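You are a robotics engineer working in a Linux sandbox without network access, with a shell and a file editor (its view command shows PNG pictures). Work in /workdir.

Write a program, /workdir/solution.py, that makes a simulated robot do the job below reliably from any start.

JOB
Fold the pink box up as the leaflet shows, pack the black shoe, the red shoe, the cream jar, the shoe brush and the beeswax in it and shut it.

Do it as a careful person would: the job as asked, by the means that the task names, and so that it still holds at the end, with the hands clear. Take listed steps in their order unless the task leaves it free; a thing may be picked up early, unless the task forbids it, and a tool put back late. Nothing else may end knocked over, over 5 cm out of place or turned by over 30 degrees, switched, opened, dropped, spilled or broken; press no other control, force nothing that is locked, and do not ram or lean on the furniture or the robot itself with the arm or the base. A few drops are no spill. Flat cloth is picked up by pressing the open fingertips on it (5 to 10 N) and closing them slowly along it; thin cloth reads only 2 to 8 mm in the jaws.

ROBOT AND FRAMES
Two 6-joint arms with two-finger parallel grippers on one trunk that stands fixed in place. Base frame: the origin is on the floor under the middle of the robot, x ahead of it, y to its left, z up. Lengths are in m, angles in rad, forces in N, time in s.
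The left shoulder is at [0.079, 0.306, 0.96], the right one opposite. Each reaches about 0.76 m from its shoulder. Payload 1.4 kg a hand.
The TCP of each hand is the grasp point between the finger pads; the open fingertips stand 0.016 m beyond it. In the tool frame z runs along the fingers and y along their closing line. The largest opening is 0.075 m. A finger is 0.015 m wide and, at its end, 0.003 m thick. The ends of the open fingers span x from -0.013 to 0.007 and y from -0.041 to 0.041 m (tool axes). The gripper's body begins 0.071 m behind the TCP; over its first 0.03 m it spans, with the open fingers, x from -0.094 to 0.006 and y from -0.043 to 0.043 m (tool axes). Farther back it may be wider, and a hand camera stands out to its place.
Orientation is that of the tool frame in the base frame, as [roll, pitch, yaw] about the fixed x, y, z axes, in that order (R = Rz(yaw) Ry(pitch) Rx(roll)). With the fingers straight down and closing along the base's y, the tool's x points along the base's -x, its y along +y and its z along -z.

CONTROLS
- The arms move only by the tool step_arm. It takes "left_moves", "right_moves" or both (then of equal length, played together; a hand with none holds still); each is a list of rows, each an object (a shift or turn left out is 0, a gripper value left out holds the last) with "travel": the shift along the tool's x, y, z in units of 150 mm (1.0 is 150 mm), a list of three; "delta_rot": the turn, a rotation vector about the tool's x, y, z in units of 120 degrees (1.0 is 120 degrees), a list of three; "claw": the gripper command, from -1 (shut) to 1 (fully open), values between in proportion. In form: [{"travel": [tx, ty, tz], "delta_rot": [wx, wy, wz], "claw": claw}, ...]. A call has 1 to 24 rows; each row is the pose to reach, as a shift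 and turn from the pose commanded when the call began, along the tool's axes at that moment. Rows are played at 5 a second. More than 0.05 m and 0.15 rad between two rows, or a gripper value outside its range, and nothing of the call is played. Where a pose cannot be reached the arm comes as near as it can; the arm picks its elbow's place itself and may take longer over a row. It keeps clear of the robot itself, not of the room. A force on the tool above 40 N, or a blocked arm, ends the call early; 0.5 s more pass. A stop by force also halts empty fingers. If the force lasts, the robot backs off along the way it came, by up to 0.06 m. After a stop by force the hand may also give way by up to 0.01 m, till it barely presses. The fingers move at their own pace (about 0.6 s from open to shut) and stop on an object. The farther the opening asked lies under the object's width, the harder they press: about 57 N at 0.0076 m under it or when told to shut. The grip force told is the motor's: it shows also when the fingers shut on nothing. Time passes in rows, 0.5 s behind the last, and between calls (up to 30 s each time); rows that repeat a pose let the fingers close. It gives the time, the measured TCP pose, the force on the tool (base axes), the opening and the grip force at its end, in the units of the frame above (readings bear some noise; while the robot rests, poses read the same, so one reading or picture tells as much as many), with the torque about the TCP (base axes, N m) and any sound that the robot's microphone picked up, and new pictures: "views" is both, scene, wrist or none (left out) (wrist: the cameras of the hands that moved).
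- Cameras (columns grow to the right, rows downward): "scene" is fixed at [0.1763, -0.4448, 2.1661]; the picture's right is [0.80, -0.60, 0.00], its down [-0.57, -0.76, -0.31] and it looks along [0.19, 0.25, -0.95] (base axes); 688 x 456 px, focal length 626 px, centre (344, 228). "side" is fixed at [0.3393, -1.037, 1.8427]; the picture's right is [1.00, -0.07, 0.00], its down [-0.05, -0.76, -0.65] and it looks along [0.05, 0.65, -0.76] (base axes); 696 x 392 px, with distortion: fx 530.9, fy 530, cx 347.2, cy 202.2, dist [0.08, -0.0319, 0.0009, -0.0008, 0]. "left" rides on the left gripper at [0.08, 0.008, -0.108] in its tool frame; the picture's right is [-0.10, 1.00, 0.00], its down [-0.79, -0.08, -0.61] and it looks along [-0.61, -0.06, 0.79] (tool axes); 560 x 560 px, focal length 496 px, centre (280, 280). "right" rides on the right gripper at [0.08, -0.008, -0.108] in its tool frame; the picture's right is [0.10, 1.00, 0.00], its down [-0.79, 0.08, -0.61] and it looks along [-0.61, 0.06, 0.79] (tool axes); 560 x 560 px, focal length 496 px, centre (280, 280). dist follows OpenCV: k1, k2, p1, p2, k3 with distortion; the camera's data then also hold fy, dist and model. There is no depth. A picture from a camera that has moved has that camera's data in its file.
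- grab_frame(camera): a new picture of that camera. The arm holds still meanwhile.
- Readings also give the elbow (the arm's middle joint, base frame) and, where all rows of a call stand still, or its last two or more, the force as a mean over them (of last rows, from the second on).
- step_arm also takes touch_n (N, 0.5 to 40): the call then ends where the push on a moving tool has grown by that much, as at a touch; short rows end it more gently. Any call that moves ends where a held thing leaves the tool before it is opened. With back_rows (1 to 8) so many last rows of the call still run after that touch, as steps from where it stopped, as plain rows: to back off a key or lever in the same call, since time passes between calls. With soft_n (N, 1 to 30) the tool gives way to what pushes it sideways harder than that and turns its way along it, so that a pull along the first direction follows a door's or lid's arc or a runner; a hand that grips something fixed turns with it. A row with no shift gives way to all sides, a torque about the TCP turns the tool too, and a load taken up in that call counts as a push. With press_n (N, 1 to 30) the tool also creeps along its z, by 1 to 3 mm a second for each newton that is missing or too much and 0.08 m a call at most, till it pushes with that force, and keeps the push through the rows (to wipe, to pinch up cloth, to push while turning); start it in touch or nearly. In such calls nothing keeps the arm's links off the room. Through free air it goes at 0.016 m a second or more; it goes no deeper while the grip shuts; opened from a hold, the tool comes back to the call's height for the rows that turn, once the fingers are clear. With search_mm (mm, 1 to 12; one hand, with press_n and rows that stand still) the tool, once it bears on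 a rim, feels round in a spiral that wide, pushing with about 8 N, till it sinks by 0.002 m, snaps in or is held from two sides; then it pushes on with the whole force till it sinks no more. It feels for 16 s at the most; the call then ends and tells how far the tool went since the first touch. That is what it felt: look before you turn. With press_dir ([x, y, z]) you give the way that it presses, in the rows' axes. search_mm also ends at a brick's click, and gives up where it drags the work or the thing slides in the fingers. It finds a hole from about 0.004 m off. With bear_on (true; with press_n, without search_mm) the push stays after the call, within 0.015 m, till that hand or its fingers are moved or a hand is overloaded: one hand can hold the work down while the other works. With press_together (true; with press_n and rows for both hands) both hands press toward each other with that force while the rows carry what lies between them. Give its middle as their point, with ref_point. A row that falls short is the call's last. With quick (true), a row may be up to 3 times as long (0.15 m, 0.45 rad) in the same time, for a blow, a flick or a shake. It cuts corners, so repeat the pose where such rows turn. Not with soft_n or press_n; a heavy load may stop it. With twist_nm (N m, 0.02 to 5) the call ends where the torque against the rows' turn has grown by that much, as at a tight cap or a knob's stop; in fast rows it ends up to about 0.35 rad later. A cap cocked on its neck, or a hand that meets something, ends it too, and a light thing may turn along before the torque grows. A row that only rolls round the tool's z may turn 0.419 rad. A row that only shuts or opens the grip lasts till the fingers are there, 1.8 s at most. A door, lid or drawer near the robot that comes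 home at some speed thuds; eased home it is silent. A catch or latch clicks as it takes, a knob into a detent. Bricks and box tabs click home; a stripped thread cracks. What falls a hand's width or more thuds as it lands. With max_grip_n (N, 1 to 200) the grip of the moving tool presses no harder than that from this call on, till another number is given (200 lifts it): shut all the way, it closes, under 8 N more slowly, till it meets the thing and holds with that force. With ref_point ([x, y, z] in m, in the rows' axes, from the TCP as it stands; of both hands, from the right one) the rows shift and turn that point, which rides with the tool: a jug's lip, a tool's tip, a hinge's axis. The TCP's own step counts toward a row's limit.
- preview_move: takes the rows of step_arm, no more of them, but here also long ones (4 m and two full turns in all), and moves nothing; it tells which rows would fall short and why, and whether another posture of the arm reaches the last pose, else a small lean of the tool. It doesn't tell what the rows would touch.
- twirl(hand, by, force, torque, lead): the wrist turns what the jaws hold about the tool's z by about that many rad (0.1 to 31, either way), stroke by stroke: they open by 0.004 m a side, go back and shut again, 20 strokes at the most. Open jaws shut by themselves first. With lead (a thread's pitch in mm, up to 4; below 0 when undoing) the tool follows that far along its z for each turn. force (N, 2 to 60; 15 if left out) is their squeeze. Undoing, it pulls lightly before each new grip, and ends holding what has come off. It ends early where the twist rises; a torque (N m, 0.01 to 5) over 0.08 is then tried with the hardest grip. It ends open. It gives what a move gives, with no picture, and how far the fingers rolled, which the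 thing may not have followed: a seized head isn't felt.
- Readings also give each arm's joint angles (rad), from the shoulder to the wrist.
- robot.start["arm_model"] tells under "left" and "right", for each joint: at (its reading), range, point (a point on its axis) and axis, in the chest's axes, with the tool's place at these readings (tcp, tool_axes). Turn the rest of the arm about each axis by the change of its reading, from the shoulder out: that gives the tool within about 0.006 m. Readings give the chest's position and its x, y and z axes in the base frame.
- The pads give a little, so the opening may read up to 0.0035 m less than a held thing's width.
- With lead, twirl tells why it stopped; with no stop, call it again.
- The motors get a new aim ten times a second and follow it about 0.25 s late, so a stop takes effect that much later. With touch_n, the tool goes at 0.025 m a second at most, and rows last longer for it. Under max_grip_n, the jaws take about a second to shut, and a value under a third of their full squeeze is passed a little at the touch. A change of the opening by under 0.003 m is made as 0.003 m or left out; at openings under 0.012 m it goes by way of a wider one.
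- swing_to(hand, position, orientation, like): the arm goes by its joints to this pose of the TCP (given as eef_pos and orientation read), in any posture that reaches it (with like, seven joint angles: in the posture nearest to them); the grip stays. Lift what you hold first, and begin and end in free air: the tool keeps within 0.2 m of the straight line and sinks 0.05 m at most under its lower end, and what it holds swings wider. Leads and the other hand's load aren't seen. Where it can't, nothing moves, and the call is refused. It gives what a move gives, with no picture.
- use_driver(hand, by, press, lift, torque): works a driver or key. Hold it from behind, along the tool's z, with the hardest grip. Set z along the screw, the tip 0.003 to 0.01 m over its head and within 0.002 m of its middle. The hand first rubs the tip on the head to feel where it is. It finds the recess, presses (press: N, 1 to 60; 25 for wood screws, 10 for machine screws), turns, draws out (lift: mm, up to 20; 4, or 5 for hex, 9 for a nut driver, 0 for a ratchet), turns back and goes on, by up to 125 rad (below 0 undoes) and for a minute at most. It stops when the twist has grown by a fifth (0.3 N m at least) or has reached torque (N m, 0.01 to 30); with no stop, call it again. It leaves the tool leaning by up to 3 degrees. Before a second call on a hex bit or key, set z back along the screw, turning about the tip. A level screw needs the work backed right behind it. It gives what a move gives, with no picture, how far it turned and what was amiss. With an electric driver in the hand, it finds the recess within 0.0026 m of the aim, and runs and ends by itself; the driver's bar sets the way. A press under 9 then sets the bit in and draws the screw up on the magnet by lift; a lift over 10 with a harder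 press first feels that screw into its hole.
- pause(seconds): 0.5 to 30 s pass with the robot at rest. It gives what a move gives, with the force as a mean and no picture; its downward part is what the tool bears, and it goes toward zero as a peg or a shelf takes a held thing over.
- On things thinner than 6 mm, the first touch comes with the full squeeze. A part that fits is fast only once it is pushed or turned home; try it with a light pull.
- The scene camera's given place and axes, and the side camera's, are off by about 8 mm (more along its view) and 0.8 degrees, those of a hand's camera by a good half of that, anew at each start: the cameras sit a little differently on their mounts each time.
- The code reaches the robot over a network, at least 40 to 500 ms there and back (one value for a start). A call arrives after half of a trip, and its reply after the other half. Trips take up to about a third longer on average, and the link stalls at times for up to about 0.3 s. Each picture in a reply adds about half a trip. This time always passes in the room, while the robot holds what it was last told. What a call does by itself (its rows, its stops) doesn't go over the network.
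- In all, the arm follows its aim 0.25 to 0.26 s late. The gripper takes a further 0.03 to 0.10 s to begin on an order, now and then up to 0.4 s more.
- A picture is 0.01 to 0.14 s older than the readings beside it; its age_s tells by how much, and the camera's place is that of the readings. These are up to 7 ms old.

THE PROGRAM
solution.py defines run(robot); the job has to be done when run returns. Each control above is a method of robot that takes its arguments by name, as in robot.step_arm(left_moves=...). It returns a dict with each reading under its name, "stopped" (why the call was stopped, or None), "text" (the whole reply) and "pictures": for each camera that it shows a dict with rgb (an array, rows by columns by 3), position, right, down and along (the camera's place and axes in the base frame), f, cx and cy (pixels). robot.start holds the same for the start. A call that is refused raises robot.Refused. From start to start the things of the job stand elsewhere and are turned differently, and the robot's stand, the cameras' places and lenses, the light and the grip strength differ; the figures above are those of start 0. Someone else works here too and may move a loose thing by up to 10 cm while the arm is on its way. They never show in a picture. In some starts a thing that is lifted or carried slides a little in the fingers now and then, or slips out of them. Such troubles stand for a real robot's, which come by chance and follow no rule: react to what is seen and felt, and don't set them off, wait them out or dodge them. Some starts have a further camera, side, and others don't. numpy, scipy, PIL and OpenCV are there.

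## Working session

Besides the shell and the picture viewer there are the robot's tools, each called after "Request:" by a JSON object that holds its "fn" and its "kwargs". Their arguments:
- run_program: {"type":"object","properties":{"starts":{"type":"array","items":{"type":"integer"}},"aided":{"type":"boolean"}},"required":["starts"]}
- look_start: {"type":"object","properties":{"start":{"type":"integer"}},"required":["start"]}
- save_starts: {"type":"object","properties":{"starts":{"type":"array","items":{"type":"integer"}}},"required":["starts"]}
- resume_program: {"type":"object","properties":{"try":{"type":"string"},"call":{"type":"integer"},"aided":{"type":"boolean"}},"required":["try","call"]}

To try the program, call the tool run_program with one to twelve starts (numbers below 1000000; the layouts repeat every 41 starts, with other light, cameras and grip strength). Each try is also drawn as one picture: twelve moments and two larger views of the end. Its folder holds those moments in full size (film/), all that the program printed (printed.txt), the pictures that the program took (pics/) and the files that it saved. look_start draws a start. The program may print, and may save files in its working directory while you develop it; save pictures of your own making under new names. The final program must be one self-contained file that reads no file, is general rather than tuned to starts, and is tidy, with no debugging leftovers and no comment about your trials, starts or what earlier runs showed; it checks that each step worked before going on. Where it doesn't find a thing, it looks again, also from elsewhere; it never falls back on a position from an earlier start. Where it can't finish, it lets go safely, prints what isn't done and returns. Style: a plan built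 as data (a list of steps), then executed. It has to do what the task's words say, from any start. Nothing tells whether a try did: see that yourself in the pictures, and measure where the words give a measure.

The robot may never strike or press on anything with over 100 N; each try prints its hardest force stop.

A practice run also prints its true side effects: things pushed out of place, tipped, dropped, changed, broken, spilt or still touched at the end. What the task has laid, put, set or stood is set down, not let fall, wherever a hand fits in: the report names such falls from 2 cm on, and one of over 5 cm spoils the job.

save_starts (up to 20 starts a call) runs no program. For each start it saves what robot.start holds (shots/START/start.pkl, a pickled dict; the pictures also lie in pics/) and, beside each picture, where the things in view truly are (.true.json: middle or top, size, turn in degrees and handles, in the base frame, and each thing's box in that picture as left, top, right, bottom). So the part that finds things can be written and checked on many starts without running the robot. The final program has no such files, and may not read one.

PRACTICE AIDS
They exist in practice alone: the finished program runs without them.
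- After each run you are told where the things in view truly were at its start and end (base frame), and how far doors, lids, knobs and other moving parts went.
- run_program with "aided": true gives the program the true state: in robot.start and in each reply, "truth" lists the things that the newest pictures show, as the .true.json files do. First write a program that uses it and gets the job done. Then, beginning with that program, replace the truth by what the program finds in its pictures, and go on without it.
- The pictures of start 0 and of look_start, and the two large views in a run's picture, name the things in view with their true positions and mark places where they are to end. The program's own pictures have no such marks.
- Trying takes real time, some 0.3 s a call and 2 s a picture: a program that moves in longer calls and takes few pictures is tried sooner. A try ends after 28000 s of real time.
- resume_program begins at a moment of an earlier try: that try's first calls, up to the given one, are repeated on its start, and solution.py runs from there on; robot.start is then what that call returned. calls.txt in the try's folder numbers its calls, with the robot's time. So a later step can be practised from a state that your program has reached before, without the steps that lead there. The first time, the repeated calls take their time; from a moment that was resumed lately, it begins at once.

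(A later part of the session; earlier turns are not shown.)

```bash
cd /workdir && sed -n 423,560p runs/117_start359/log.txt | grep -vE "^    see" | cut -c1-210 | tail -75
```

```text
Setback: the cream jar is not where it was
  survey [ 414.6 -116.9  104.9] SL91 SR95 FL84 FR86 BL93 BR91 FW90 WT80 IW100 BW32 WL96 WR94 FLAP64 | 418 -113 z741 yaw105 t0 BL89 WL87 FLAP67 missing [] cre[-8 -2] bla[ 0 -5] bee[-1 -4] red[-3 -3] sho[-6  0]
CHECKPOINT 0814 call 814 t1464 cpu84
== station [ 410.  -160.    97.5] 0.16
== leg [ 414.6 -116.9  104.9] [ 410.  -160.    97.5] 4 of 4 right
  check ['right'] True [3.2 0.3]
  822 hold miss [-0.6 -2.4 -0.8] P [-0.6  0.3  0.6] g8.7/56 SL89 FL90 FR90 BL88 FW89 WT86 IW95 BW31
  survey [ 412.3 -157.4   97.2] SL91 SR95 FL84 FR86 BL93 BR91 FW90 WT80 IW100 BW32 WL96 WR94 FLAP64 | 417 -153 z741 yaw98 t0 SL89 BL88 WL87 FLAP67 missing [] cre[-8 -2] bla[-1 -5] bee[-2 -5] red[-4 -4] sho[-7 -
== DO cream jar score 11 at [ 412.3 -157.4   97.2] Grasp r{}(0, 15, 0) c2 Grasp r{}(0, 15, 0) c5
  look cream jar 0.84 [1. 0. 8.] 0
Setback: the cream jar is not where it was
  survey [ 412.9 -157.3   97.2] SL92 SR94 FL84 FR86 BL93 BR91 FW90 WT80 IW100 BW32 WL96 WR94 FLAP63 | 417 -153 z741 yaw98 t0 SL89 BL88 WL87 FLAP67 missing [] cre[-8 -2] bla[-1 -5] bee[-1 -5] red[-4 -4] sho[-7  
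CHECKPOINT 0837 call 837 t1504 cpu89
== station [ 412.9 -157.3   97.2] 0.23
== DO cream jar score 11 at [ 412.9 -157.3   97.2] Grasp r{}(0, 15, 0) c2 Grasp r{}(0, 15, 0) c5
  look cream jar 0.85 [1. 0. 8.] 0
Setback: the cream jar is not where it was
  survey [ 413.  -157.2   97.2] SL92 SR94 FL84 FR86 BL93 BR91 FW90 WT80 IW100 BW32 WL96 WR94 FLAP63 | 417 -153 z741 yaw98 t0 SL89 BL88 WL87 FLAP67 missing [] cre[-8 -2] bla[-1 -5] bee[-1 -5] red[-3 -4] sho[-6  
CHECKPOINT 0845 call 845 t1517 cpu93
== station [ 410. -200.   90.] 0.16
== leg [ 413.  -157.2   97.2] [ 410. -200.   90.] 4 of 4 right
  check ['right'] True [2.8 0.2]
  851 hold miss [-1.5 -0.7  0.6] P [-0.3 -0.   0. ] g8.7/56 SL89 FL90 FR90 BL88 FW90 WT84 IW96 BW31
  survey [ 404.8 -192.2   89.7] SL92 SR94 FL84 FR86 BL93 BR91 FW90 WT80 IW100 BW32 WL96 WR94 FLAP64 | 419 -192 z741 yaw90 t0 SL89 BL88 WL87 FLAP67 missing [] cre[-8 -2] bla[-12  -1] bee[-11   0] red[-13  -1] sh
== aside cream jar 14 right [ 203. -378.   -6.] [ 264. -406.    0.]
== DO cream jar score 12 at [ 404.8 -192.2   89.7] Grasp r{}(0, 15, 0) c4 Grasp r{}(0, 15, 0) c5
  look cream jar 0.84 [1. 0. 8.] 0
Setback: the cream jar is not where it was
  survey [ 405.  -192.1   89.7] SL92 SR94 FL84 FR86 BL93 BR91 FW90 WT80 IW100 BW32 WL95 WR94 FLAP64 | 419 -192 z741 yaw90 t0 SL89 BL88 WL87 FLAP67 missing [] cre[-8 -1] bla[-11  -1] bee[-11   0] red[-13   0] sh
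CHECKPOINT 0864 call 864 t1553 cpu99
== aside cream jar 14 right [ 203. -377.   -6.] [ 264. -406.    0.]
== station [ 400. -240.   90.] 0.30
== leg [ 405.  -192.1   89.7] [ 400. -240.   90.] 4 of 4 right
  check ['right'] True [7.  0.1]
  871 hold miss [-1.2 -1.4 -1. ] P [-0.1  0.4  0.4] g8.7/56 SL89 FL90 FR90 BL88 FW89 WT86 IW94 BW31
  survey [ 396.1 -236.9   90. ] SL92 SR94 FL84 FR86 BL93 BR91 FW90 WT80 IW100 BW31 WL95 WR94 FLAP64 | 408 -235 z741 yaw90 t0 SL89 BL88 WL87 FLAP67 missing ['cream jar'] cre[-8 -1] bla[-10  -2] bee[-10  -2] red[
== aside cream jar 8 right [ 203. -377.   -6.] [ 339. -431.    0.]
== DO cream jar score 12 at [ 396.1 -236.9   90. ] Grasp r{}(0, 15, 0) c8 Grasp r{}(0, 15, 0) c5
  look cream jar 0.79 [ 1. -1. -6.] 76
  888 astride miss [-10.8   3.4   4.7] P [ 1.3  0.8 -2.3] g53.7/0 SL89 BL88 WL50 WR87 FLAP67
  889 gripped miss [-5.6  7.6  3.3] P [ 0.3 -1.2 -0.1] g18.6/16 SL89 BL88 WL47 WR87 FLAP67
Setback: the cream jar is not between the jaws
  survey [ 408.6 -255.6   88.9] SL92 SR94 FL84 FR86 BL93 BR91 FW90 WT80 IW100 BW31 WL95 WR94 FLAP64 | 416 -252 z741 yaw90 t0 SL89 BL88 WL69 FLAP67 missing ['cream jar'] cre[-84  62] bla[-5 -7] bee[-7 -5] red[-7
CHECKPOINT 0897 call 897 t1611 cpu107
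== aside cream jar 8 right [ 204. -378.   -6.] [ 389. -431.    0.]
== DO cream jar score 12 at [ 408.6 -255.6   88.9] Grasp r{}(0, 30, 0) c10 Grasp r{}(0, 30, 0) c6
  look cream jar 0.00 None 73
Setback: the cream jar is not where it was
  survey [ 408.7 -255.9   89. ] SL92 SR94 FL84 FR86 BL93 BR91 FW90 WT80 IW100 BW31 WL95 WR94 FLAP64 | 416 -252 z741 yaw90 t0 SL89 BL88 WL69 FLAP67 missing ['cream jar'] bla[-5 -7] bee[-7 -5] red[-7 -5] sho[-12 
CHECKPOINT 0943 call 943 t1668 cpu113
Setback: there is no place for the box at which the arms can go on
  survey [ 408.4 -255.4   88.8] SL92 SR94 FL84 FR86 BL93 BR91 FW90 WT80 IW100 BW31 WL95 WR94 FLAP64 | 416 -252 z741 yaw90 t0 SL89 BL88 WL69 FLAP67 missing ['cream jar'] bla[-5 -6] bee[-7 -5] red[-7 -4] sho[-12 
CHECKPOINT 0981 call 981 t1713 cpu119
Setback: there is no place for the box at which the arms can go on
  survey [ 408.5 -255.7   88.9] SL92 SR94 FL84 FR86 BL93 BR91 FW90 WT80 IW100 BW31 WL95 WR94 FLAP64 | 416 -252 z741 yaw90 t0 SL89 BL88 WL69 FLAP67 missing ['cream jar'] bla[-5 -7] bee[-7 -5] red[-7 -5] sho[-12 
Not done: pack the things; shut the lid
```

```bash
cd /workdir && cat > t_tmp.py <<'EOF'
exec(open('vdev.py').read())
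I=[]
for r,s,c in [(117,355,580),(117,355,586),(117,349,283),(117,349,288),(117,359,832),(117,355,649)]:
    try: v,W,d=V(r,s,c)
    except Exception as e:
        fs=sorted(glob.glob(f'runs/{r}_start{s}/view_*.pkl')); f=min((f for f in fs if pickle.load(open(f,'rb'))['camera']!='scene'),key=lambda f:abs(int(f[-8:-4])-c)); print(f); v,W,d=saved_view(f)
    p=d['things'].get('cream jar'); e=W.camera(v)[:3,3]
    ce=np.array(d['truth']['cream jar']['centre'])*1000
    print(s,c,v.camera,'eye',e,'true',ce,'past',past_beam(e,ce-(0,0,15)),past_beam(e,ce+(0,0,15)), see_thing(v,W,'cream jar',[ce[:2]],26,False)[0], 'white', getattr(v,'white',None))
    im=v.raw.copy(); px=v.pixels(apply(inverse(W.camera(v)),ce+(0,0,15))); cv2.circle(im,tuple(map(int,px)),4,(255,0,0),-1); I.append(im)
mont(I,3,size=(450,450))
EOF
python3 t_tmp.py; sed -n 1,75p src/d_see.py
```

```text
355 580 right eye [ 413.5 -294.3 1006. ] true [ 398. -382.  755.] past 243.5868276870272 242.57795309737543 0.77547204 white None
355 586 right eye [ 410.4 -299.9  920. ] true [ 398. -382.  755.] past 244.96545595518154 244.27588021448406 0.22099052 white None
349 283 right eye [ 207.6 -345.6 1014.5] true [ 241. -394.  755.] past 63.15939481638213 65.31976278586066 0.8528565 white None
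349 288 right eye [ 189.  -332.9  919. ] true [ 229. -489.  755.] past 37.920995565497975 40.128373151733996 0.3880405 white None
359 832 right eye [ 130.4 -387.8 1009.2] true [ 211. -376.  755.] past 10.093923876753195 15.319096757724026 0.84113264 white None
355 649 scene eye [ 196.3  -87.8 1836.8] true [526. -75. 758.] past 325.72376044622104 333.94096081805844 0.72356564 white None
# ---------------------------------------------------------------- seeing

# One finger's outline as its hand camera sees it (tool axes, y counted from the pad).
FINGER = np.array([(-34.28, 0, -24), (-6.22, 0, 15.04), (6.55, 0, 15.04), (6.55, 2.73, 15.04),
                   (6.55, 7.46, -11.94), (6.55, 15.39, -31)])
FINGER_SAMPLES = ((0.05, 0.93, 14), (0.2, 0.8, 4), (0.35, 0.65, 3), (0.12, 0.85, 8), (0.12, 0.9, 10))


class View:
    """One picture, with what the robot read when it was taken."""

    def __init__(self, camera, picture, arm=None):
        self.camera, self.focal = camera, picture["f"]
        self.centre = np.array([picture["cx"], picture["cy"]], float)
        axes = Rotation.from_matrix(np.c_[picture["right"], picture["down"], picture["along"]]).as_matrix()
        self.mount = pose_of(axes, np.array(picture["position"]) * 1000)
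        if arm:
            self.mount = inverse(arm.read_pose()) @ self.mount
            self.joints, self.gap = arm.bent_joints(), arm.gap()
        self.rgb = cv2.GaussianBlur(picture["rgb"].astype(np.float32), (0, 0), 0.8)
        red, green, blue = np.moveaxis(self.rgb, 2, 0)
        self.bright = self.rgb.max(2)
        self.redness, self.blueness = (red - green) / (red + green + 10), (blue - green) / (blue + green + 10)
        lit = np.percentile(self.bright[:len(red) * 2 // 3], 70)
        self.clear = cv2.erode((self.bright > 0.45 * lit).astype(np.uint8), np.ones((5, 5))) > 0
        card = self.clear & (self.redness > 0.1) & (self.redness < 0.24) & (self.blueness > -0.05)
        self.card_redness = np.median(self.redness[card]) if card.sum() > 300 else 0.16
        self.pink = np.clip((self.redness - self.card_redness) / 0.16 + 1, -0.2, 1.2)
        self.clear &= (self.redness < self.card_redness + 0.14) & ((self.pink < 0.4) | (self.blueness > -0.08))

    def pixels(self, points):
        """Where points, given in the camera's frame, fall in the picture."""
        return points[..., :2] / np.maximum(points[..., 2:], 5) * self.focal + self.centre

    def hull(self, points):
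        return cv2.convexHull(np.round(np.clip(self.pixels(points), -9000, 9000)).astype(np.int32))

    def card_votes(self):
        return cv2.GaussianBlur(np.where(self.clear, np.clip(2 * self.pink - 1, -1, 1), 0).astype(np.float32), (0, 0), 1.5)

    def tints(self):
        """Each pixel's redness, yellowness and brightness against the table's."""
        plain = self.clear & (abs(self.redness) < 0.06) & (abs(self.blueness + 0.03) < 0.06)
        plain &= self.bright >= np.percentile(self.bright[plain], 40) if plain.any() else True
        rgb = self.rgb / (np.median(self.rgb[plain], 0) if plain.sum() > 500 else np.median(self.bright))
        red, green, blue = np.moveaxis(rgb, 2, 0)
        return np.dstack([(red - green) / (red + green + 0.05), (green - blue) / (green + blue + 0.05), rgb.max(2)])

    def unhidden(self):
        """For each pixel, 0 where the camera's own hand hides the table, and else 1."""
        hidden = np.zeros(self.bright.shape, np.uint8)
        if self.camera in HANDS:
            finger = np.r_[FINGER, [(-94, 0, -40), (-94, 24, -40), (6.6, 24, -40), (6.6, 24, -70)]] + (0, self.gap / 2, 0)
            for part in (finger, finger * (1, -1, 1), grid((-120, 8), (-70, 70), (-56, -70))):
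                cv2.fillConvexPoly(hidden, self.hull(apply(inverse(self.mount), part)), 1)
        return 1 - ((cv2.dilate(hidden, np.ones((61, 61))) > 0) & (self.tints[..., 2] < 0.55)).astype(np.float32)

    @functools.lru_cache(8)
    def votes(self, colour):
        """For each pixel that shows the table, 1 where it has a colour and -1 where it has not. Glare hides some of a tint."""
        low, high = np.array(colour, np.float32).T
        most = self.tints + np.clip((cv2.dilate(self.rgb, None) - 246) / 6, 0, 1) * np.float32([0.08, 0.05, 0])
        return np.clip(np.minimum(most - low, high - self.tints) / np.float32([0.02, 0.03, 0.1]), -1, 1).min(2) * self.unhidden


def sample(image, pixels, outside=0.0, order=1):
    return map_coordinates(image, [pixels[..., 1], pixels[..., 0]], order=order, cval=outside, output=np.float32)


def find_edges(image, usable, pixels, normals, reach, least):
    """Along each normal, the offset of the image's steepest fall, and whether there is one."""
    offsets = np.arange(-reach - 2, reach + 2.1, 0.5)
```

View /workdir/v/a.png

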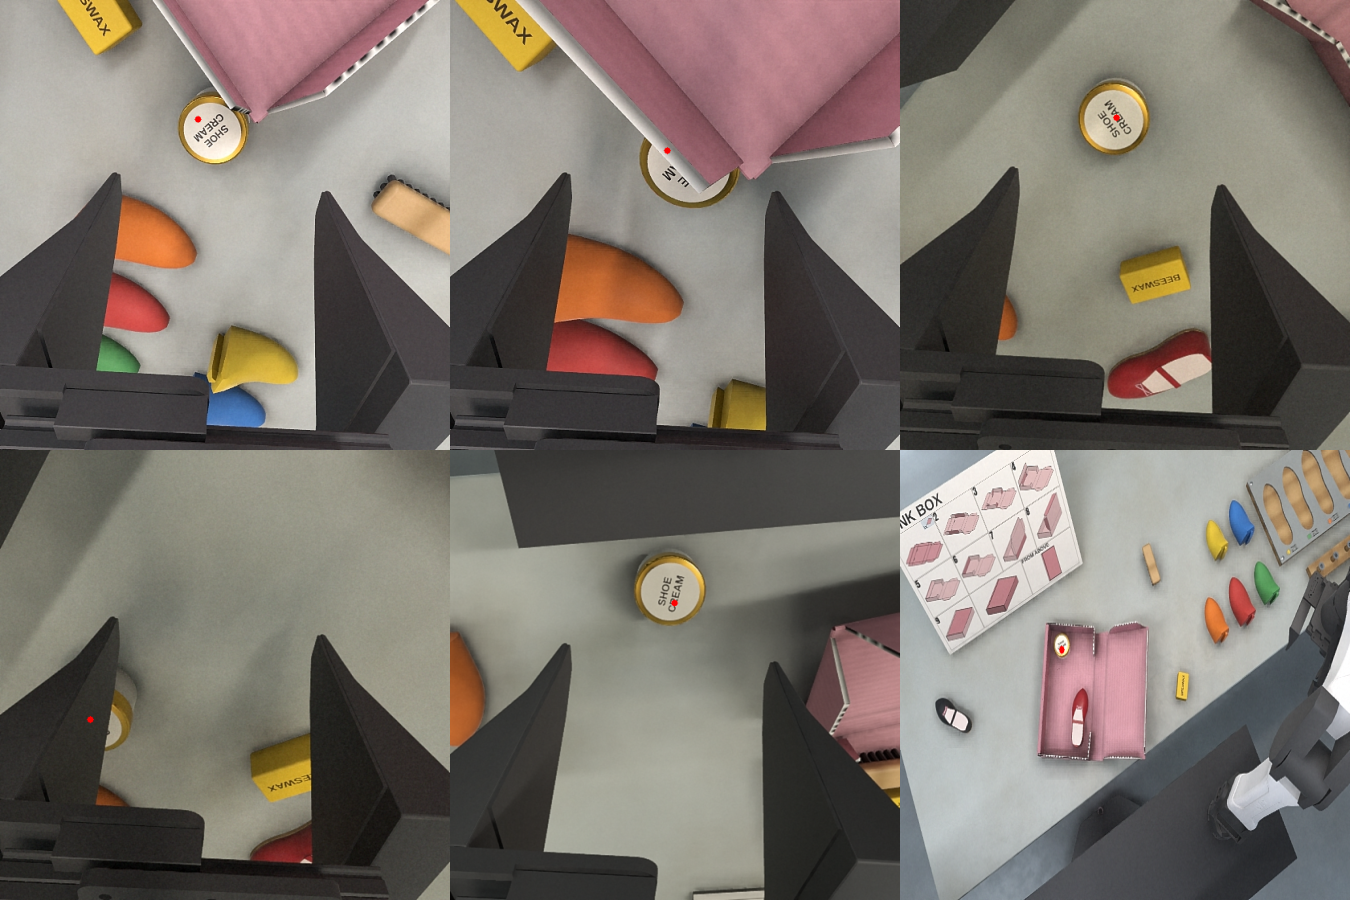

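```bash
cd /workdir && grep -n "steepness\|peek(" src/*.py | cut -c1-170; for s in 357 351 353; do echo "### $s"; ./sb.sh 117 $s Setback 9 2 | grep -v "^    see" | cut -c1-230; done; for s in 356 358; do echo "### $s"; grep -n -B14 "Setback" runs/117_start$s/log.txt | cut -c1-140 | tr '\n' ';'; grep -A3 Setback runs/117_start$s/log.txt | cut -c1-200; done
```

```text
src/e_start.py:17:def steepness(eye, target):
src/e_start.py:139:def peek(arm, target, like=None, distance=260):
src/e_start.py:143:    room = sweep(arm, poses, arm.cell.obstacles(), spare=-10)[0] * (steepness(apply(poses.tool, EYE), target) > 42)
src/e_start.py:171:            view = peek(arm, (*spot, TABLE), distance=370)
src/h_pack.py:79:    print("  look", name, "%.2f" % score, None if seen is None else place_of(seen) - place_of(expected), "%.0f" % steepness(cell.world.camera(view)[:3, 3
src/h_pack.py:80:    if score > LIKELY[name] and steepness(cell.world.camera(view)[:3, 3], expected[:3, 3]) > 38:
src/h_pack.py:98:    aim_at(cell, peek(arm, apply(pick.frame, (0, 0, 15)), pick.at(HOVER, OPEN).tool), name, pick)
src/h_pack.py:101:    if steepness(apply(arm.tool(), EYE), pick.frame[:3, 3]) > 45:
### 357
 survey [ 476.4 -181.6 10.8] | 477 -185 z741 yaw10 t0 missing [] bla[-5 0] red[-2 4] cre[-1 2] sho[0 3] bee[0 2]
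 survey [ 476.7 -181.6 10.8] | 477 -185 z741 yaw10 t0 missing [] bla[-5 0] red[-2 4] cre[0 2] sho[1 2] bee[1 0]
 survey [ 481.1 -180.9 10.9] | 477 -185 z741 yaw10 t0 missing [] bla[-1 0] red[2 5] cre[5 3] sho[6 3] bee[6 1]
== STAGE 1 bring the things within reach
== STAGE 2 fold up the sides
== station [ 370. -120. -75.] 2.18
== leg [ 481.1 -180.9 10.9] [ 370. -120. -75.] 19 of 19 [(array([-133., 175.]), 15), (array([105., 88.]), 30)]
 check ('left', 'right') True [1.4 0.1]
 !! 69 stopped in row 24 (right hand): the arm was blocked (hand on something outside); the commanded pose is now the measured one
Setback: a move was stopped (stopped in row 24 (right hand): the arm was blocked (hand on something outside); the commanded pose is now the measured one)
 survey [ 424.9 -173.6 -30.4] | 421 -178 z741 yaw-31 t0 missing [] bla[-1 0] red[2 5] cre[5 3] sho[6 2] bee[6 1]
== station [ 370. -135. -75.] 2.23
### 351
 709 rel miss [-0.1 -1.6 -1. ] P [-0.1 0.2 0.7] g20.4/0 WR88 FLAP67
 survey [436.9 -76.5 149.9] SR93 BW27 WL96 WR94 FLAP68 | 437 -72 z741 yaw150 t0 WL87 WR88 FLAP67 missing [] red[ 0 -4] sho[-4 -4] bee[-3 -5] cre[-4 -4] bla[-1 -4]
== STAGE 8 pack the things
== DO red shoe score 20 at [436.9 -76.5 149.9] Grasp l{}(0, -15, 0) c2 Grasp l{}(0, -15, 0) c5
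 look red shoe 0.66 [0. 2. 0.] 63
 look red shoe 0.63 [-2. 0. 0.] 53
 729 astride miss [ 0.6 -1.4 1.4] P [ 0.2 0.2 -0.8] g74.9/0 FLAP67
 730 gripped miss [-0.9 -2.4 -1.3] P [-0.3 0.5 0.8] g38.6/16 FLAP67
 !! 731 stopped in row 5 (left hand): the held thing left the tool; the commanded pose is now the measured one
Setback: a move was stopped (stopped in row 5 (left hand): the held thing left the tool; the commanded pose is now the measured one)
 survey [437.7 -77. 149.9] SR93 BW27 WL97 WR94 FLAP68 | 437 -72 z741 yaw150 t0 WL87 WR88 FLAP67 missing [] red[-1 -3] sho[-4 -4] bee[-3 -5] cre[-4 -4] bla[-1 -4]
== DO red shoe score 20 at [437.7 -77. 149.9] Grasp l{}(0, -15, 0) c2 Grasp l{}(0, -15, 0) c5
### 353
 look beeswax 0.79 [2. 4. 1.9] 69
 survey [431.4 -18.9 22.1] SL93 SR94 BW28 WL94 WR93 FLAP68 | 433 -20 z741 yaw22 t0 FLAP67 missing [] bla[-1 0] red[0 3] sho[-2 1] cre[-2 1] bee[-1 1]
== aside black shoe -2 left [ 649.2 212.6 -101. ] [ 342. -277. 120.]
== aside red shoe 1 left [520. 207. -39.] [517. 273. 0.]
== DO black shoe score 12 at [431.4 -18.9 22.1] Grasp l{}(0, -45, 0) c16 Grasp l{}(0, -45, 0) c8
 look black shoe 0.70 [-1. 5. -2.] 57
 608 astride miss [0.9 0. 1.6] P [ 0.1 -0.1 -0.3] g75.0/0 BW28 WR87 FLAP67
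 609 gripped miss [ 0.4 -0.8 -1.3] P [-0.4 0.5 0.4] g34.7/17 BW28 WR87 FLAP67
 !! 611 stopped in row 4 (left hand): the held thing left the tool; the commanded pose is now the measured one
Setback: the black shoe slipped from the jaws
 survey [431.4 -18.9 22.2] SL93 SR94 BW28 WL94 WR93 FLAP68 | 433 -20 z741 yaw22 t0 FLAP67 missing [] red[0 3] sho[-2 1] bla[0 1] cre[-2 1] bee[-1 1]
== aside red shoe 1 left [520. 207. -39.] [517. 273. 0.]
### 356
1-== STAGE 0 calibrate the arms;2-    see 3 scene 0.68;3-    see 3 scene 0.98;4-  survey [455.4   4.8  11.2]  | 451 1 z741 yaw12 t0  missing [] bla[5 1] red[6 2] cre[1 1] sho[ 2 -1] bee[3 2];5-    see 6 left 0.97;6-    see 10 left 0.99;7-    see 13 left 0.95;8-    see 16 left 0.97;9-    see 19 left 1.00;10-    see 22 left 0.94;11-    see 25 left 0.98;12-    see 27 scene 0.98;13:Setback: the left arm's calibration did not come out;Setback: the left arm's calibration did not come out
    see 29 scene 0.98
  survey [459.3   7.9  11.2]  | 451 1 z741 yaw12 t0  missing [] bla[10  5] red[11  5] cre[5 4] sho[5 3] bee[6 6]
    see 30 scene 0.99
### 358
1-== STAGE 0 calibrate the arms;2-    see 3 scene 0.05;3-    see 3 scene 0.96;4-  survey [396.5 -46.4  31.7]  | 382 -55 z741 yaw33 t0  missing [] bla[20  7] red[22  5] cre[11  7] sho[13  4] bee[11  5];5-    see 6 left 0.98;6-    see 9 left 1.01;7-    see 13 left 0.94;8-    see 18 left 0.99;9-    see 21 left 0.96;10-    see 24 left 1.00;11-    see 28 left 1.00;12-    see 30 scene 0.97;13:Setback: the left arm's calibration did not come out;Setback: the left arm's calibration did not come out
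    see 31 scene 0.96
  survey [396.1 -41.7  31.7]  | 382 -55 z741 yaw33 t0  missing [] bla[20 12] red[22 11] cre[11 12] sho[12  9] bee[10 10]
    see 32 scene 0.97
```

```bash
cd /workdir && cat > t_tmp.py <<'EOF'
from ed import *
sub('e_start.py','''    """How steeply an eye looks down on a target, unless the beam is in its way."""
    return bearing(length((eye - target)[..., :2]), (eye - target)[..., 2]) * (past_beam(eye, np.asarray(target)) > 10)
''','''    return bearing(length((eye - target)[..., :2]), (eye - target)[..., 2])


def in_sight(cell, eye, target):
    """Whether an eye looks down on a target well clear of the beam and of the box's raised parts."""
    box = apply(cell.world.box(), surface(cell.world.angles(), lowest=0))
    ray = np.linspace(np.broadcast_to(target, eye.shape), eye, 25)
    clear = (cKDTree(box).query(ray)[0] > 14) | (ray[..., 2] < TABLE + 35)
    return clear.all(0) & (past_beam(eye, np.asarray(target)) > 22)
''')
sub('e_start.py','''    room = sweep(arm, poses, arm.cell.obstacles(), spare=-10)[0] * (steepness(apply(poses.tool, EYE), target) > 42)
    expect(room.max() > 5, f"the {arm.hand} hand cannot get a view")
    costs = length(solve(arm.hand, poses.tool) - solve(arm.hand, arm.goal.tool if like is None else like)) + choices[:, 0] / 25
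''','''    eyes = apply(poses.tool, EYE)
    room = sweep(arm, poses, arm.cell.obstacles(), spare=-10)[0] * (steepness(eyes, target) > 42)
    expect(room.max() > 5, f"the {arm.hand} hand cannot get a view")
    costs = length(solve(arm.hand, poses.tool) - solve(arm.hand, arm.goal.tool if like is None else like)) + choices[:, 0] / 25
    costs += np.where(in_sight(arm.cell, eyes, target), 0, 3) + np.where(past_beam(eyes, np.asarray(target)) > 8, 0, 6)
''')
sub('h_pack.py','''    if steepness(apply(arm.tool(), EYE), pick.frame[:3, 3]) > 45:
''','''    eye, middle = apply(arm.tool(), EYE), apply(pick.frame, (0, 0, 15))
    if steepness(eye, pick.frame[:3, 3]) > 45 and in_sight(cell, eye, middle):
''')
EOF
python3 t_tmp.py; grep -n "def surface" -A16 src/b_box.py; grep -nE "^ *(6[4-9]|7[0-2])\b" runs/117_start357/calls.txt | cut -c1-200; ./sb.sh 117 357 "not between" 9 12 | grep -v "^    see" | cut -c1-230; cat src/i_move.py | sed -n 1,167p
```

```text
85:def surface(angles, without=(), lowest=12.0):
86-    """Points on the panels that stand off the table, in the box's frame."""
87-    parts = [apply(pose, FACES[name]) for name, pose in unfold(np.eye(4), angles).items() if name not in without]
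88-    points = np.concatenate(parts)
89-    return points[points[:, 2] > lowest]
90-
91-
92-def thing_points(name):
93-    long, wide, high = THINGS[name]
94-    points = grid(np.linspace(-1, 1, long // 9), np.linspace(-1, 1, wide // 9), (0.1, 0.5, 1))
95-    points[:, :2] /= np.maximum(np.linalg.norm(points[:, :2], ROUNDNESS.get(name, np.inf), 1), 1)[:, None]
96-    return points * (long / 2, wide / 2, high)
97-
98-
64:64 87.8 s swing_to
65:65 89.0 s pause
66:66 89.2 s grab_frame
67:67 90.7 s step_arm
68:68 95.0 s step_arm
69:69 101.2 s step_arm
70:70 102.5 s step_arm
71:71 104.1 s step_arm
72:72 105.4 s step_arm
 651 gripped miss [-0.6 -0.6 -1.1] P [-0.8 0.5 0.6] g37.4/16 BW31 WR87 FLAP67
 look red shoe 0.19 [-23. 25. -25.2] 16
 661 down miss [ 3.1 -2.2 7.8] P [ 0.6 -1.4 -1.7] g37.2/17 
 look red shoe 0.57 [ 3. -3. -176.] 41
 survey [443.5 -18.8 22.2] SL93 BL93 BW34 WL93 WR95 FLAP70 | 441 -20 z741 yaw22 t0 FLAP67 missing [] sho[6 3] bla[-2 0] red[6 1] cre[3 1] bee[2 1]
== DO red shoe score 19 at [443.5 -18.8 22.2] Grasp r{}(0, -30, 0) c3 Grasp r{}(0, -30, 0) c6
 look red shoe 0.76 [0. 0. 0.] 70
 675 astride miss [-0.4 1.6 -0.3] P [ 0.2 -0.4 -0.2] g74.6/0 BW31
 676 gripped miss [-1.6 1. -1.5] P [-0.2 0.2 1.2] g0.4/0 BW31
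Setback: the red shoe is not between the jaws
 survey [443.6 -18.6 22.2] SL93 BL93 BW34 WL93 WR95 FLAP70 | 441 -20 z741 yaw22 t0 FLAP67 missing [] sho[6 3] bla[-2 0] red[7 2] cre[3 1] bee[2 1]
== DO red shoe score 19 at [443.6 -18.6 22.2] Grasp r{}(0, -30, 0) c3 Grasp r{}(0, -30, 0) c6
 look red shoe 0.68 [0. 0. 0.] 67
 691 astride miss [-1.3 1.2 0.2] P [-0.1 -0.3 -0.3] g74.6/0 
 692 gripped miss [-2.1 0.2 -1.5] P [-0.2 0.2 0.9] g39.4/16 
 look red shoe 0.20 [ 3. -7. -15.3] 31
 701 down miss [ 1.1 -0.3 0.6] P [-0.1 0.2 -0.1] g39.4/16 BW31
 look red shoe 0.51 [ 2. 0. -1.2] 51
 survey [443.4 -18.6 22.2] SL93 BL93 BW34 WL93 WR96 FLAP71 | 441 -20 z741 yaw22 t0 FLAP67 missing [] sho[6 3] bla[-2 0] cre[3 1] bee[2 1] red[0 3]
== station [430. 15. 37.5] 0.92
== leg [443.4 -18.6 22.2] [430. 15. 37.5] 5 of 5 right
 check ['right'] True [2.2 0. ]
# ---------------------------------------------------------------- moving the box

def glide(stops):
    """The box's poses, at most 20 mm and 5 degrees apart, on the straight ways between places."""
    stops = np.array(stops)
    legs = [np.linspace(a, b, int(max(length((b - a)[:2]) / 20, abs(b - a)[2] / 5)) + 2)[1:] for a, b in zip(stops, stops[1:])]
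    return box_at(*np.concatenate([stops[:1], *legs]).T)


def box_room(cell, boxes):
    """The room that the box has at some poses: to the fixtures, to the robot, and before it tips off the table."""
    points = apply(boxes, surface(cell.world.angles(), lowest=0)[::2])
    rooms = [cKDTree(cell.fixtures).query(points, distance_upper_bound=40)[0] - 5, distance_to(BEAM, points),
             length(points[..., :2]) - COLUMN, cell.inside_table(apply(boxes, [(0, 0, 0), (0, 55, 0)])) - 30]
    return np.min([room.min(-1) for room in rooms], 0)


class Routes:
    """The ways on which the box has room to go from where it is: straight, or by a spot on which it is turned."""

    def __init__(self, cell):
        self.cell, self.start, self.spans = cell, place_of(cell.world.box()), {}
        self.least = min(10, box_room(cell, cell.world.box()) - 2)

    def clear(self, boxes):
        return box_room(self.cell, boxes) >= self.least

    def span(self, spot):
        """The least and the greatest turn that the box can make on a spot."""
        if spot not in self.spans:
            self.spans[spot] = 1, -1
            if self.clear(glide([self.start, (*spot, self.start[2])])).all():
                clear = self.clear(box_at(*spot, self.start[2] + np.arange(0, 361, 6)))
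                self.spans[spot] = 6 - 6 * np.cumprod(clear[::-1]).sum(), 6 * np.cumprod(clear).sum() - 6
        return self.spans[spot]

    def to(self, goal):
        """The box's poses on the shortest way to a goal, if there is one."""
        start, goal, options = self.start, place_of(goal), []
        turn = wrap(goal[2] - start[2])
        for turn in (turn, turn - np.copysign(360, turn)):
            options += [(turn, None)] + [(turn, spot) for spot in itertools.product(range(250, 501, 25), range(-240, 241, 40))]

        def stops(turn, spot):
            return np.array([start] + ([(*spot, start[2]), (*spot, start[2] + turn)] if spot else []) + [(*goal[:2], start[2] + turn)])

        for turn, spot in sorted(options, key=lambda option: length(np.diff(stops(*option), axis=0) * (1, 1, 4)).sum()):
            if spot is None or self.span(spot)[0] <= turn <= self.span(spot)[1]:
                if self.clear(glide(stops(turn, spot)[-2:])).all():
                    return glide(stops(turn, spot))


class Press:
    """Shut fingertips that press on a spot of the flat blank and take it along."""

    FORCE, DRAG = 9.0, 0.4
    SPOTS = [(panel.format(end), (sign * x, y)) for sign, end in zip((-1, 1), ENDS) for panel, x, y in (
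        ("inner wall", 100, -140), ("front wall", 105, -91), ("{} front ear", 142, -94), ("{} back ear", 142, 88),
        ("back wall", 105, 88), ("{} wing", 133, 175), ("lid", 95, 130), ("lid", 95, 215), ("lid flap", 85, 252))]

    def __init__(self, arm, spot, lean):
        self.arm, self.spot, self.lean = arm, np.array([*spot, CARD]), lean

    def at(self, box, height=0.0, way=None):
        """Over the spot, or pressing on it and dragging it some way."""
        point, end = apply(box, self.spot) + (0, 0, height), np.array([-FINGER_END * np.sign(self.lean), 0, TIP])
        force = (0, 0, 0) if way is None else self.FORCE * (self.DRAG * unit(way) - (0, 0, 1))
        return Pose(shift(*point) @ upright(self.arm.hand, point, self.lean) @ shift(*-end), 0.0, force, end)

    def along(self, boxes):
        return [self.at(box, 0, way) for box, way in zip(boxes, np.gradient(apply(boxes, self.spot), axis=0))]


def best_slide(cell, boxes):
    """The two presses that can take the blank farthest through a row of poses, and how many poses that is."""
    angles, options = cell.world.angles(), {}
    flat = [spot for panel, spot in Press.SPOTS if apply(unfold(np.eye(4), angles)[panel], (*spot, 0))[2] < 1.5]
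    for hand, arm in cell.arms.items():
        presses = [Press(arm, spot, lean) for spot in flat for lean in (0, 15, 30)]
        poses = stack([stack([press.at(boxes[0], 60), *press.along(boxes)]) for press in presses])
        room, filled = sweep(arm, poses, cell.fixtures)
        room[:, 1:] = np.minimum(room[:, 1:], hand_clearance(inverse(boxes) @ poses.tool[:, 1:], poses.gap[:, 1:], surface(angles)))
        options[hand] = list(zip(presses, np.minimum.accumulate(room, 1), filled))
    pairs = []
    for (this, this_room, these), (that, that_room, those) in itertools.product(*options.values()):
        span, room = length(this.spot - that.spot), np.minimum(this_room, that_room)
        if span > 150 and room[2] > 5:
            cost = max(300 - span, 0) / 15 + (this.lean + that.lean) / 10
            pairs.append(((room > 5).sum() - 1, min(room[room > 5][-1], 12) - cost, [this, that], these, those))
    best = (1, 0, None)
    for count, score, presses, these, those in sorted(pairs, key=lambda pair: pair[:2], reverse=True):
        if count > best[0]:
            clear = np.minimum.accumulate(between(these, those)) > 12
            best = max(best, (min(count, clear.sum() - 1), score, presses), key=lambda option: option[:2])
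    return best[0], best[2]


def slide(cell, presses, boxes):
    def move(poses, **options):
        cell.move({press.arm: poses(press) for press in presses}, **options)

    park(cell)
    for press in presses:
        travel(press.arm, press.at(boxes[0], 60))
    check_box(cell, HANDS)
    move(lambda press: [press.at(boxes[0], 8)], step=20)
    move(lambda press: [press.at(boxes[0]), press.at(boxes[0], 0, np.zeros(3)), press.along(boxes)[0]], step=6)
    move(lambda press: press.along(boxes)[1:], step=11)
    cell.world.set_box(boxes[-1], 8, 3)
    move(lambda press: [press.at(boxes[-1], 0, np.zeros(3)), press.at(boxes[-1]), Pose(raised(press.arm, press.at(boxes[-1]).tool, 60))], step=12)


def best_pinch(cell, boxes, ways):
    best = (1, -np.inf, None)
    for arm in cell.arms.values():
        rooms = dict(zip(ways.ways, ways.room))
        for count, box in enumerate(boxes, 1):
            rooms = {way: min(room, rooms[way]) for way, room, _ in ways.open_to(arm, box, cell.fixtures) if way in rooms and room > 5}
            if not rooms:
                break
            way = max(rooms, key=lambda way: rooms[way] - way.cost)
            best = max(best, (count, rooms[way] - way.cost, way.given(arm, boxes[0])), key=lambda option: option[:2])
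    return best[0], best[2]


def best_carry(cell, boxes):
    """How far through a row of poses a pinch can take the box, and that pinch. The latched front wall is the best handle."""
    angles = cell.world.angles()
    sides = [f"{end} side" for end in ENDS if angles[f"{end} side"] > 75]
    if angles["inner wall"] > 80:
        count, pinch = best_pinch(cell, boxes, Ways(front_pinches(-95, -50, 0, 50, 95), np.r_[surface(angles, sides + FRONT), cell.contents()]))
        if count >= min(len(boxes), 3):
            return count, pinch
    walls = [crease_frame(angles, name) @ ry(4) @ shift(y=y, z=30 if cell.packed else 23) @ rz(90) for name in sides for y in (-35, 0, 35)]
    return best_pinch(cell, boxes, Ways(pinches(Pinch, walls), np.r_[surface(angles, sides), cell.contents()]))


def carry(cell, pinch, boxes):
    with in_place(cell, pinch) as arm:
        take_hold(pinch)
        start = inverse(cell.world.box())
        arm.move(*[pinch.at(0, 1).moved(box @ start) for box in boxes[1:]], step=14, turn=5)
        arm.settle(1.5)
        pinch.frame = boxes[-1]
        cell.world.set_box(boxes[-1], 6, 2)
        let_go(pinch)


def bring_box(cell, goal):
    """Take the box to a goal leg by leg: by a wall if one stands, else by pressing on it."""
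    for _ in range(8):
        if (apart(cell.world.box(), goal) < (10, 4)).all():
            return
        boxes = Routes(cell).to(goal)
        expect(boxes is not None, "the box has no way to where it should go")
        walled = any(cell.world.angle(f"{end} side") > 75 for end in ENDS)
        count, means = (best_carry if walled else best_slide)(cell, boxes)
        expect(count > 1, "the hands cannot move the box on")
        print("== leg", place_of(boxes[0]), place_of(boxes[count - 1]), count, "of", len(boxes), means.arm.hand if walled else [(p.spot[:2], p.lean) for p in means])  #D
        start, leg = inverse(boxes[0]), boxes[:count]
        poses = [means.at(0).moved(box @ start) for box in leg] if walled else [pose for press in means for pose in press.along(leg)]
        if not make_room(cell, Space(cell, boxes, poses)):
            (carry if walled else slide)(cell, means, leg)
        survey(cell)
    raise Stuck("the box does not get to where it should go")
```

```bash
cd /workdir && cat > t_tmp.py <<'EOF'
exec(open('vdev.py').read())
for r,s,c in [(117,355,580),(117,355,586),(117,349,283),(117,349,288),(117,359,832)]:
    fs=sorted(glob.glob(f'runs/{r}_start{s}/view_*.pkl')); f=min((f for f in fs if abs(int(f[-8:-4])-c)<9 and pickle.load(open(f,'rb'))['camera']!='scene'),key=lambda f:abs(int(f[-8:-4])-c)); v,W,d=saved_view(f)
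    class C: world=W
    e=W.camera(v)[:3,3]; p=d['things']['cream jar']
    print(s,c,in_sight(C,e,apply(p,(0,0,15))),in_sight(C,np.array([e,e+(100,0,0)]),apply(p,(0,0,15))),steepness(e,p[:3,3]))
EOF
python3 t_tmp.py; (timeout 200 python3 dryrun.py 31 18 2>&1 | tail -5); python3 final.py v/final_try.py; awk 'length>140 {print FILENAME": "FNR": "$0}' src/*.py | grep -v "#D$"
```

```text
355 580 False [False  True] 71.14678718783429
355 586 False [False  True] 64.42272754810219
349 283 True [ True  True] 77.41218823592371
349 288 True [ True  True] 65.24627369750102
359 832 False [False  True] 74.78198952131945
31 The box is folded, packed and shut. | calls 477 cpu 21 legs 9 aside 3 setbacks 0 long 0 scores 19 22 14 14 22 22 19 16 13 22 13 13 18 19 22 17 15 15 18
18 The box is folded, packed and shut. | calls 480 cpu 25 legs 9 aside 6 setbacks 0 long 0 scores 18 22 14 14 22 22 22 19 13 22 13 13 20 20 17 22 12 15 12 22 18
unused ['_', 'run', 'title']
undefined []
unread attrs []
2849 lines; longest [144, 146, 149, 153, 153] over 140: 10
src/a_geom.py: 262:     parts = [(0.75 * (np.interp(z, FINGER_Z, FINGER_EDGE) - x), x - 6.6, -aside, aside - np.interp(z, FINGER_Z, FINGER_BACK), z - TIP, -70 - z)]
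src/c_arm.py: 196:             reply = self.call("step_arm", **{f"{arm.hand}_moves": arm.encode(way[first:first + 24]) for arm, way in rows.items()}, **options)
src/c_arm.py: 201:                     rows.setdefault(arm, [Pose(arm.goal.tool, arm.goal.gap, arm.goal.force * (0.8 if strained else 1), arm.goal.at)] * count)
src/g_fold.py: 242:     return grip_ways(angles, name, {name: 150, "back wall": min(angles["back wall"], 30)}, places, 13, [name], front_pinches(-75, -40, 0, 40, 75), FRONT)
src/g_fold.py: 247:     return grip_ways(angles, name, {name: 118, "back wall": min(angles["back wall"], 20)}, places, 13, [name], front_pinches(-75, -40, 0, 40, 75), FRONT)
src/h_pack.py: 289:     costs = np.maximum(400 - length(goals[:, :2, 3] - (390, 0)), 0) / 15 + crowding / 4 + np.maximum(abs(reach_to(goals) - 340) - 120, 0) / 8
src/i_move.py: 110:     move(lambda press: [press.at(boxes[-1], 0, np.zeros(3)), press.at(boxes[-1]), Pose(raised(press.arm, press.at(boxes[-1]).tool, 60))], step=12)
src/i_move.py: 131:         count, pinch = best_pinch(cell, boxes, Ways(front_pinches(-95, -50, 0, 50, 95), np.r_[surface(angles, sides + FRONT), cell.contents()]))
src/j_shut.py: 27:         return self.at(self.HOOK, -(self.LID + 1) * cos(slope), self.WALL + (self.LID + 1) * sin(slope), np.interp(slope, (38, 56), (-12, 0)), force)
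src/k_run.py: 186:     ("fold the front wall up, over and into its slots", easiest_first, [Fold("front wall", roll_ways, roll_front, 75, along=["inner wall"])]),
```

```bash
cd /workdir && cat > t_tmp.py <<'EOF'
from ed import *
sub('a_geom.py','''    parts = [(0.75 * (np.interp(z, FINGER_Z, FINGER_EDGE) - x), x - 6.6, -aside, aside - np.interp(z, FINGER_Z, FINGER_BACK), z - TIP, -70 - z)]
''','''    edge, back = np.interp(z, FINGER_Z, FINGER_EDGE), np.interp(z, FINGER_Z, FINGER_BACK)
    parts = [(0.75 * (edge - x), x - 6.6, -aside, aside - back, z - TIP, -70 - z)]
''')
sub('c_arm.py','''            reply = self.call("step_arm", **{f"{arm.hand}_moves": arm.encode(way[first:first + 24]) for arm, way in rows.items()}, **options)
''','''            moves = {f"{arm.hand}_moves": arm.encode(way[first:first + 24]) for arm, way in rows.items()}
            reply = self.call("step_arm", **moves, **options)
''')
sub('c_arm.py','''                    rows.setdefault(arm, [Pose(arm.goal.tool, arm.goal.gap, arm.goal.force * (0.8 if strained else 1), arm.goal.at)] * count)
''','''                    held = Pose(arm.goal.tool, arm.goal.gap, arm.goal.force * (0.8 if strained else 1), arm.goal.at)
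                    rows.setdefault(arm, [held] * count)
''')
sub('g_fold.py','''    return grip_ways(angles, name, {name: 150, "back wall": min(angles["back wall"], 30)}, places, 13, [name], front_pinches(-75, -40, 0, 40, 75), FRONT)
''','''    peak = {name: 150, "back wall": min(angles["back wall"], 30)}
    return grip_ways(angles, name, peak, places, 13, [name], front_pinches(-75, -40, 0, 40, 75), FRONT)
''')
sub('g_fold.py','''    return grip_ways(angles, name, {name: 118, "back wall": min(angles["back wall"], 20)}, places, 13, [name], front_pinches(-75, -40, 0, 40, 75), FRONT)
''','''    peak = {name: 118, "back wall": min(angles["back wall"], 20)}
    return grip_ways(angles, name, peak, places, 13, [name], front_pinches(-75, -40, 0, 40, 75), FRONT)
''')
sub('h_pack.py','''    costs = np.maximum(400 - length(goals[:, :2, 3] - (390, 0)), 0) / 15 + crowding / 4 + np.maximum(abs(reach_to(goals) - 340) - 120, 0) / 8
''','''    costs = np.maximum(400 - length(goals[:, :2, 3] - (390, 0)), 0) / 15 + np.maximum(abs(reach_to(goals) - 340) - 120, 0) / 8
''')
sub('h_pack.py','''    costs += 12 * ~in_plain_view''','''    costs += crowding / 4 + 12 * ~in_plain_view''')
sub('i_move.py','''    move(lambda press: [press.at(boxes[-1], 0, np.zeros(3)), press.at(boxes[-1]), Pose(raised(press.arm, press.at(boxes[-1]).tool, 60))], step=12)
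''','''    move(lambda press: [press.at(boxes[-1], 0, np.zeros(3)), press.at(boxes[-1]),
                        Pose(raised(press.arm, press.at(boxes[-1]).tool, 60))], step=12)
''')
sub('i_move.py','''        count, pinch = best_pinch(cell, boxes, Ways(front_pinches(-95, -50, 0, 50, 95), np.r_[surface(angles, sides + FRONT), cell.contents()]))
''','''        handles = Ways(front_pinches(-95, -50, 0, 50, 95), np.r_[surface(angles, sides + FRONT), cell.contents()])
        count, pinch = best_pinch(cell, boxes, handles)
''')
sub('j_shut.py','''        return self.at(self.HOOK, -(self.LID + 1) * cos(slope), self.WALL + (self.LID + 1) * sin(slope), np.interp(slope, (38, 56), (-12, 0)), force)
''','''        reach = self.LID + 1
        return self.at(self.HOOK, -reach * cos(slope), self.WALL + reach * sin(slope), np.interp(slope, (38, 56), (-12, 0)), force)
''')
sub('k_run.py','''    ("fold the front wall up, over and into its slots", easiest_first, [Fold(''','''    ("fold the front wall up, over and into its slots", easiest_first,
     [Fold(''')
EOF
python3 t_tmp.py; sed -n 256,268p src/a_geom.py; sed -n 22,30p src/j_shut.py; (timeout 200 python3 dryrun.py 31 2>&1 | tail -5); python3 final.py v/final_try.py; ./mk.sh empty.py; rm -rf old/src21; cp -r src old/src21
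```

```text
def hand_clearance(tool, gap, points):
    """How far the hand is from the nearest of the points."""
    if not len(points):
        return np.full(np.shape(gap), np.inf)
    x, y, z = np.moveaxis(apply(inverse(tool), points).astype(np.float32), -1, 0)
    aside = abs(y) - np.asarray(gap)[..., None] / 2
    edge, back = np.interp(z, FINGER_Z, FINGER_EDGE), np.interp(z, FINGER_Z, FINGER_BACK)
    parts = [(0.75 * (edge - x), x - 6.6, -aside, aside - back, z - TIP, -70 - z)]
    parts += [(low[0] - x, x - high[0], abs(y) - high[1], low[2] - z, z - high[2]) for low, high in BLOCKS.astype(np.float32)]
    return np.min([functools.reduce(np.maximum, sides).min(-1) for sides in parts], 0)


def hand_bottom(tool, gap):

    def hooked(self, slope):
        """Pushing down the lid keeps the box from sliding."""
        need, along = self.TORQUE / self.LID, np.interp(slope, (50, 75), (2, 5))
        force = along * cos(slope) - need * sin(slope), -along * sin(slope) - need * cos(slope)
        reach = self.LID + 1
        return self.at(self.HOOK, -reach * cos(slope), self.WALL + reach * sin(slope), np.interp(slope, (38, 56), (-12, 0)), force)

    def on_lid(self, slope, lean=45, back=-0.3, down=4.5):
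31 The box is folded, packed and shut. | calls 477 cpu 21 legs 9 aside 3 setbacks 0 long 0 scores 19 22 14 14 22 22 19 16 13 22 13 13 18 19 22 17 15 15 18
unused ['_', 'run', 'title']
undefined []
unread attrs []
2858 lines; longest [138, 139, 139, 139, 140] over 140: 0
```

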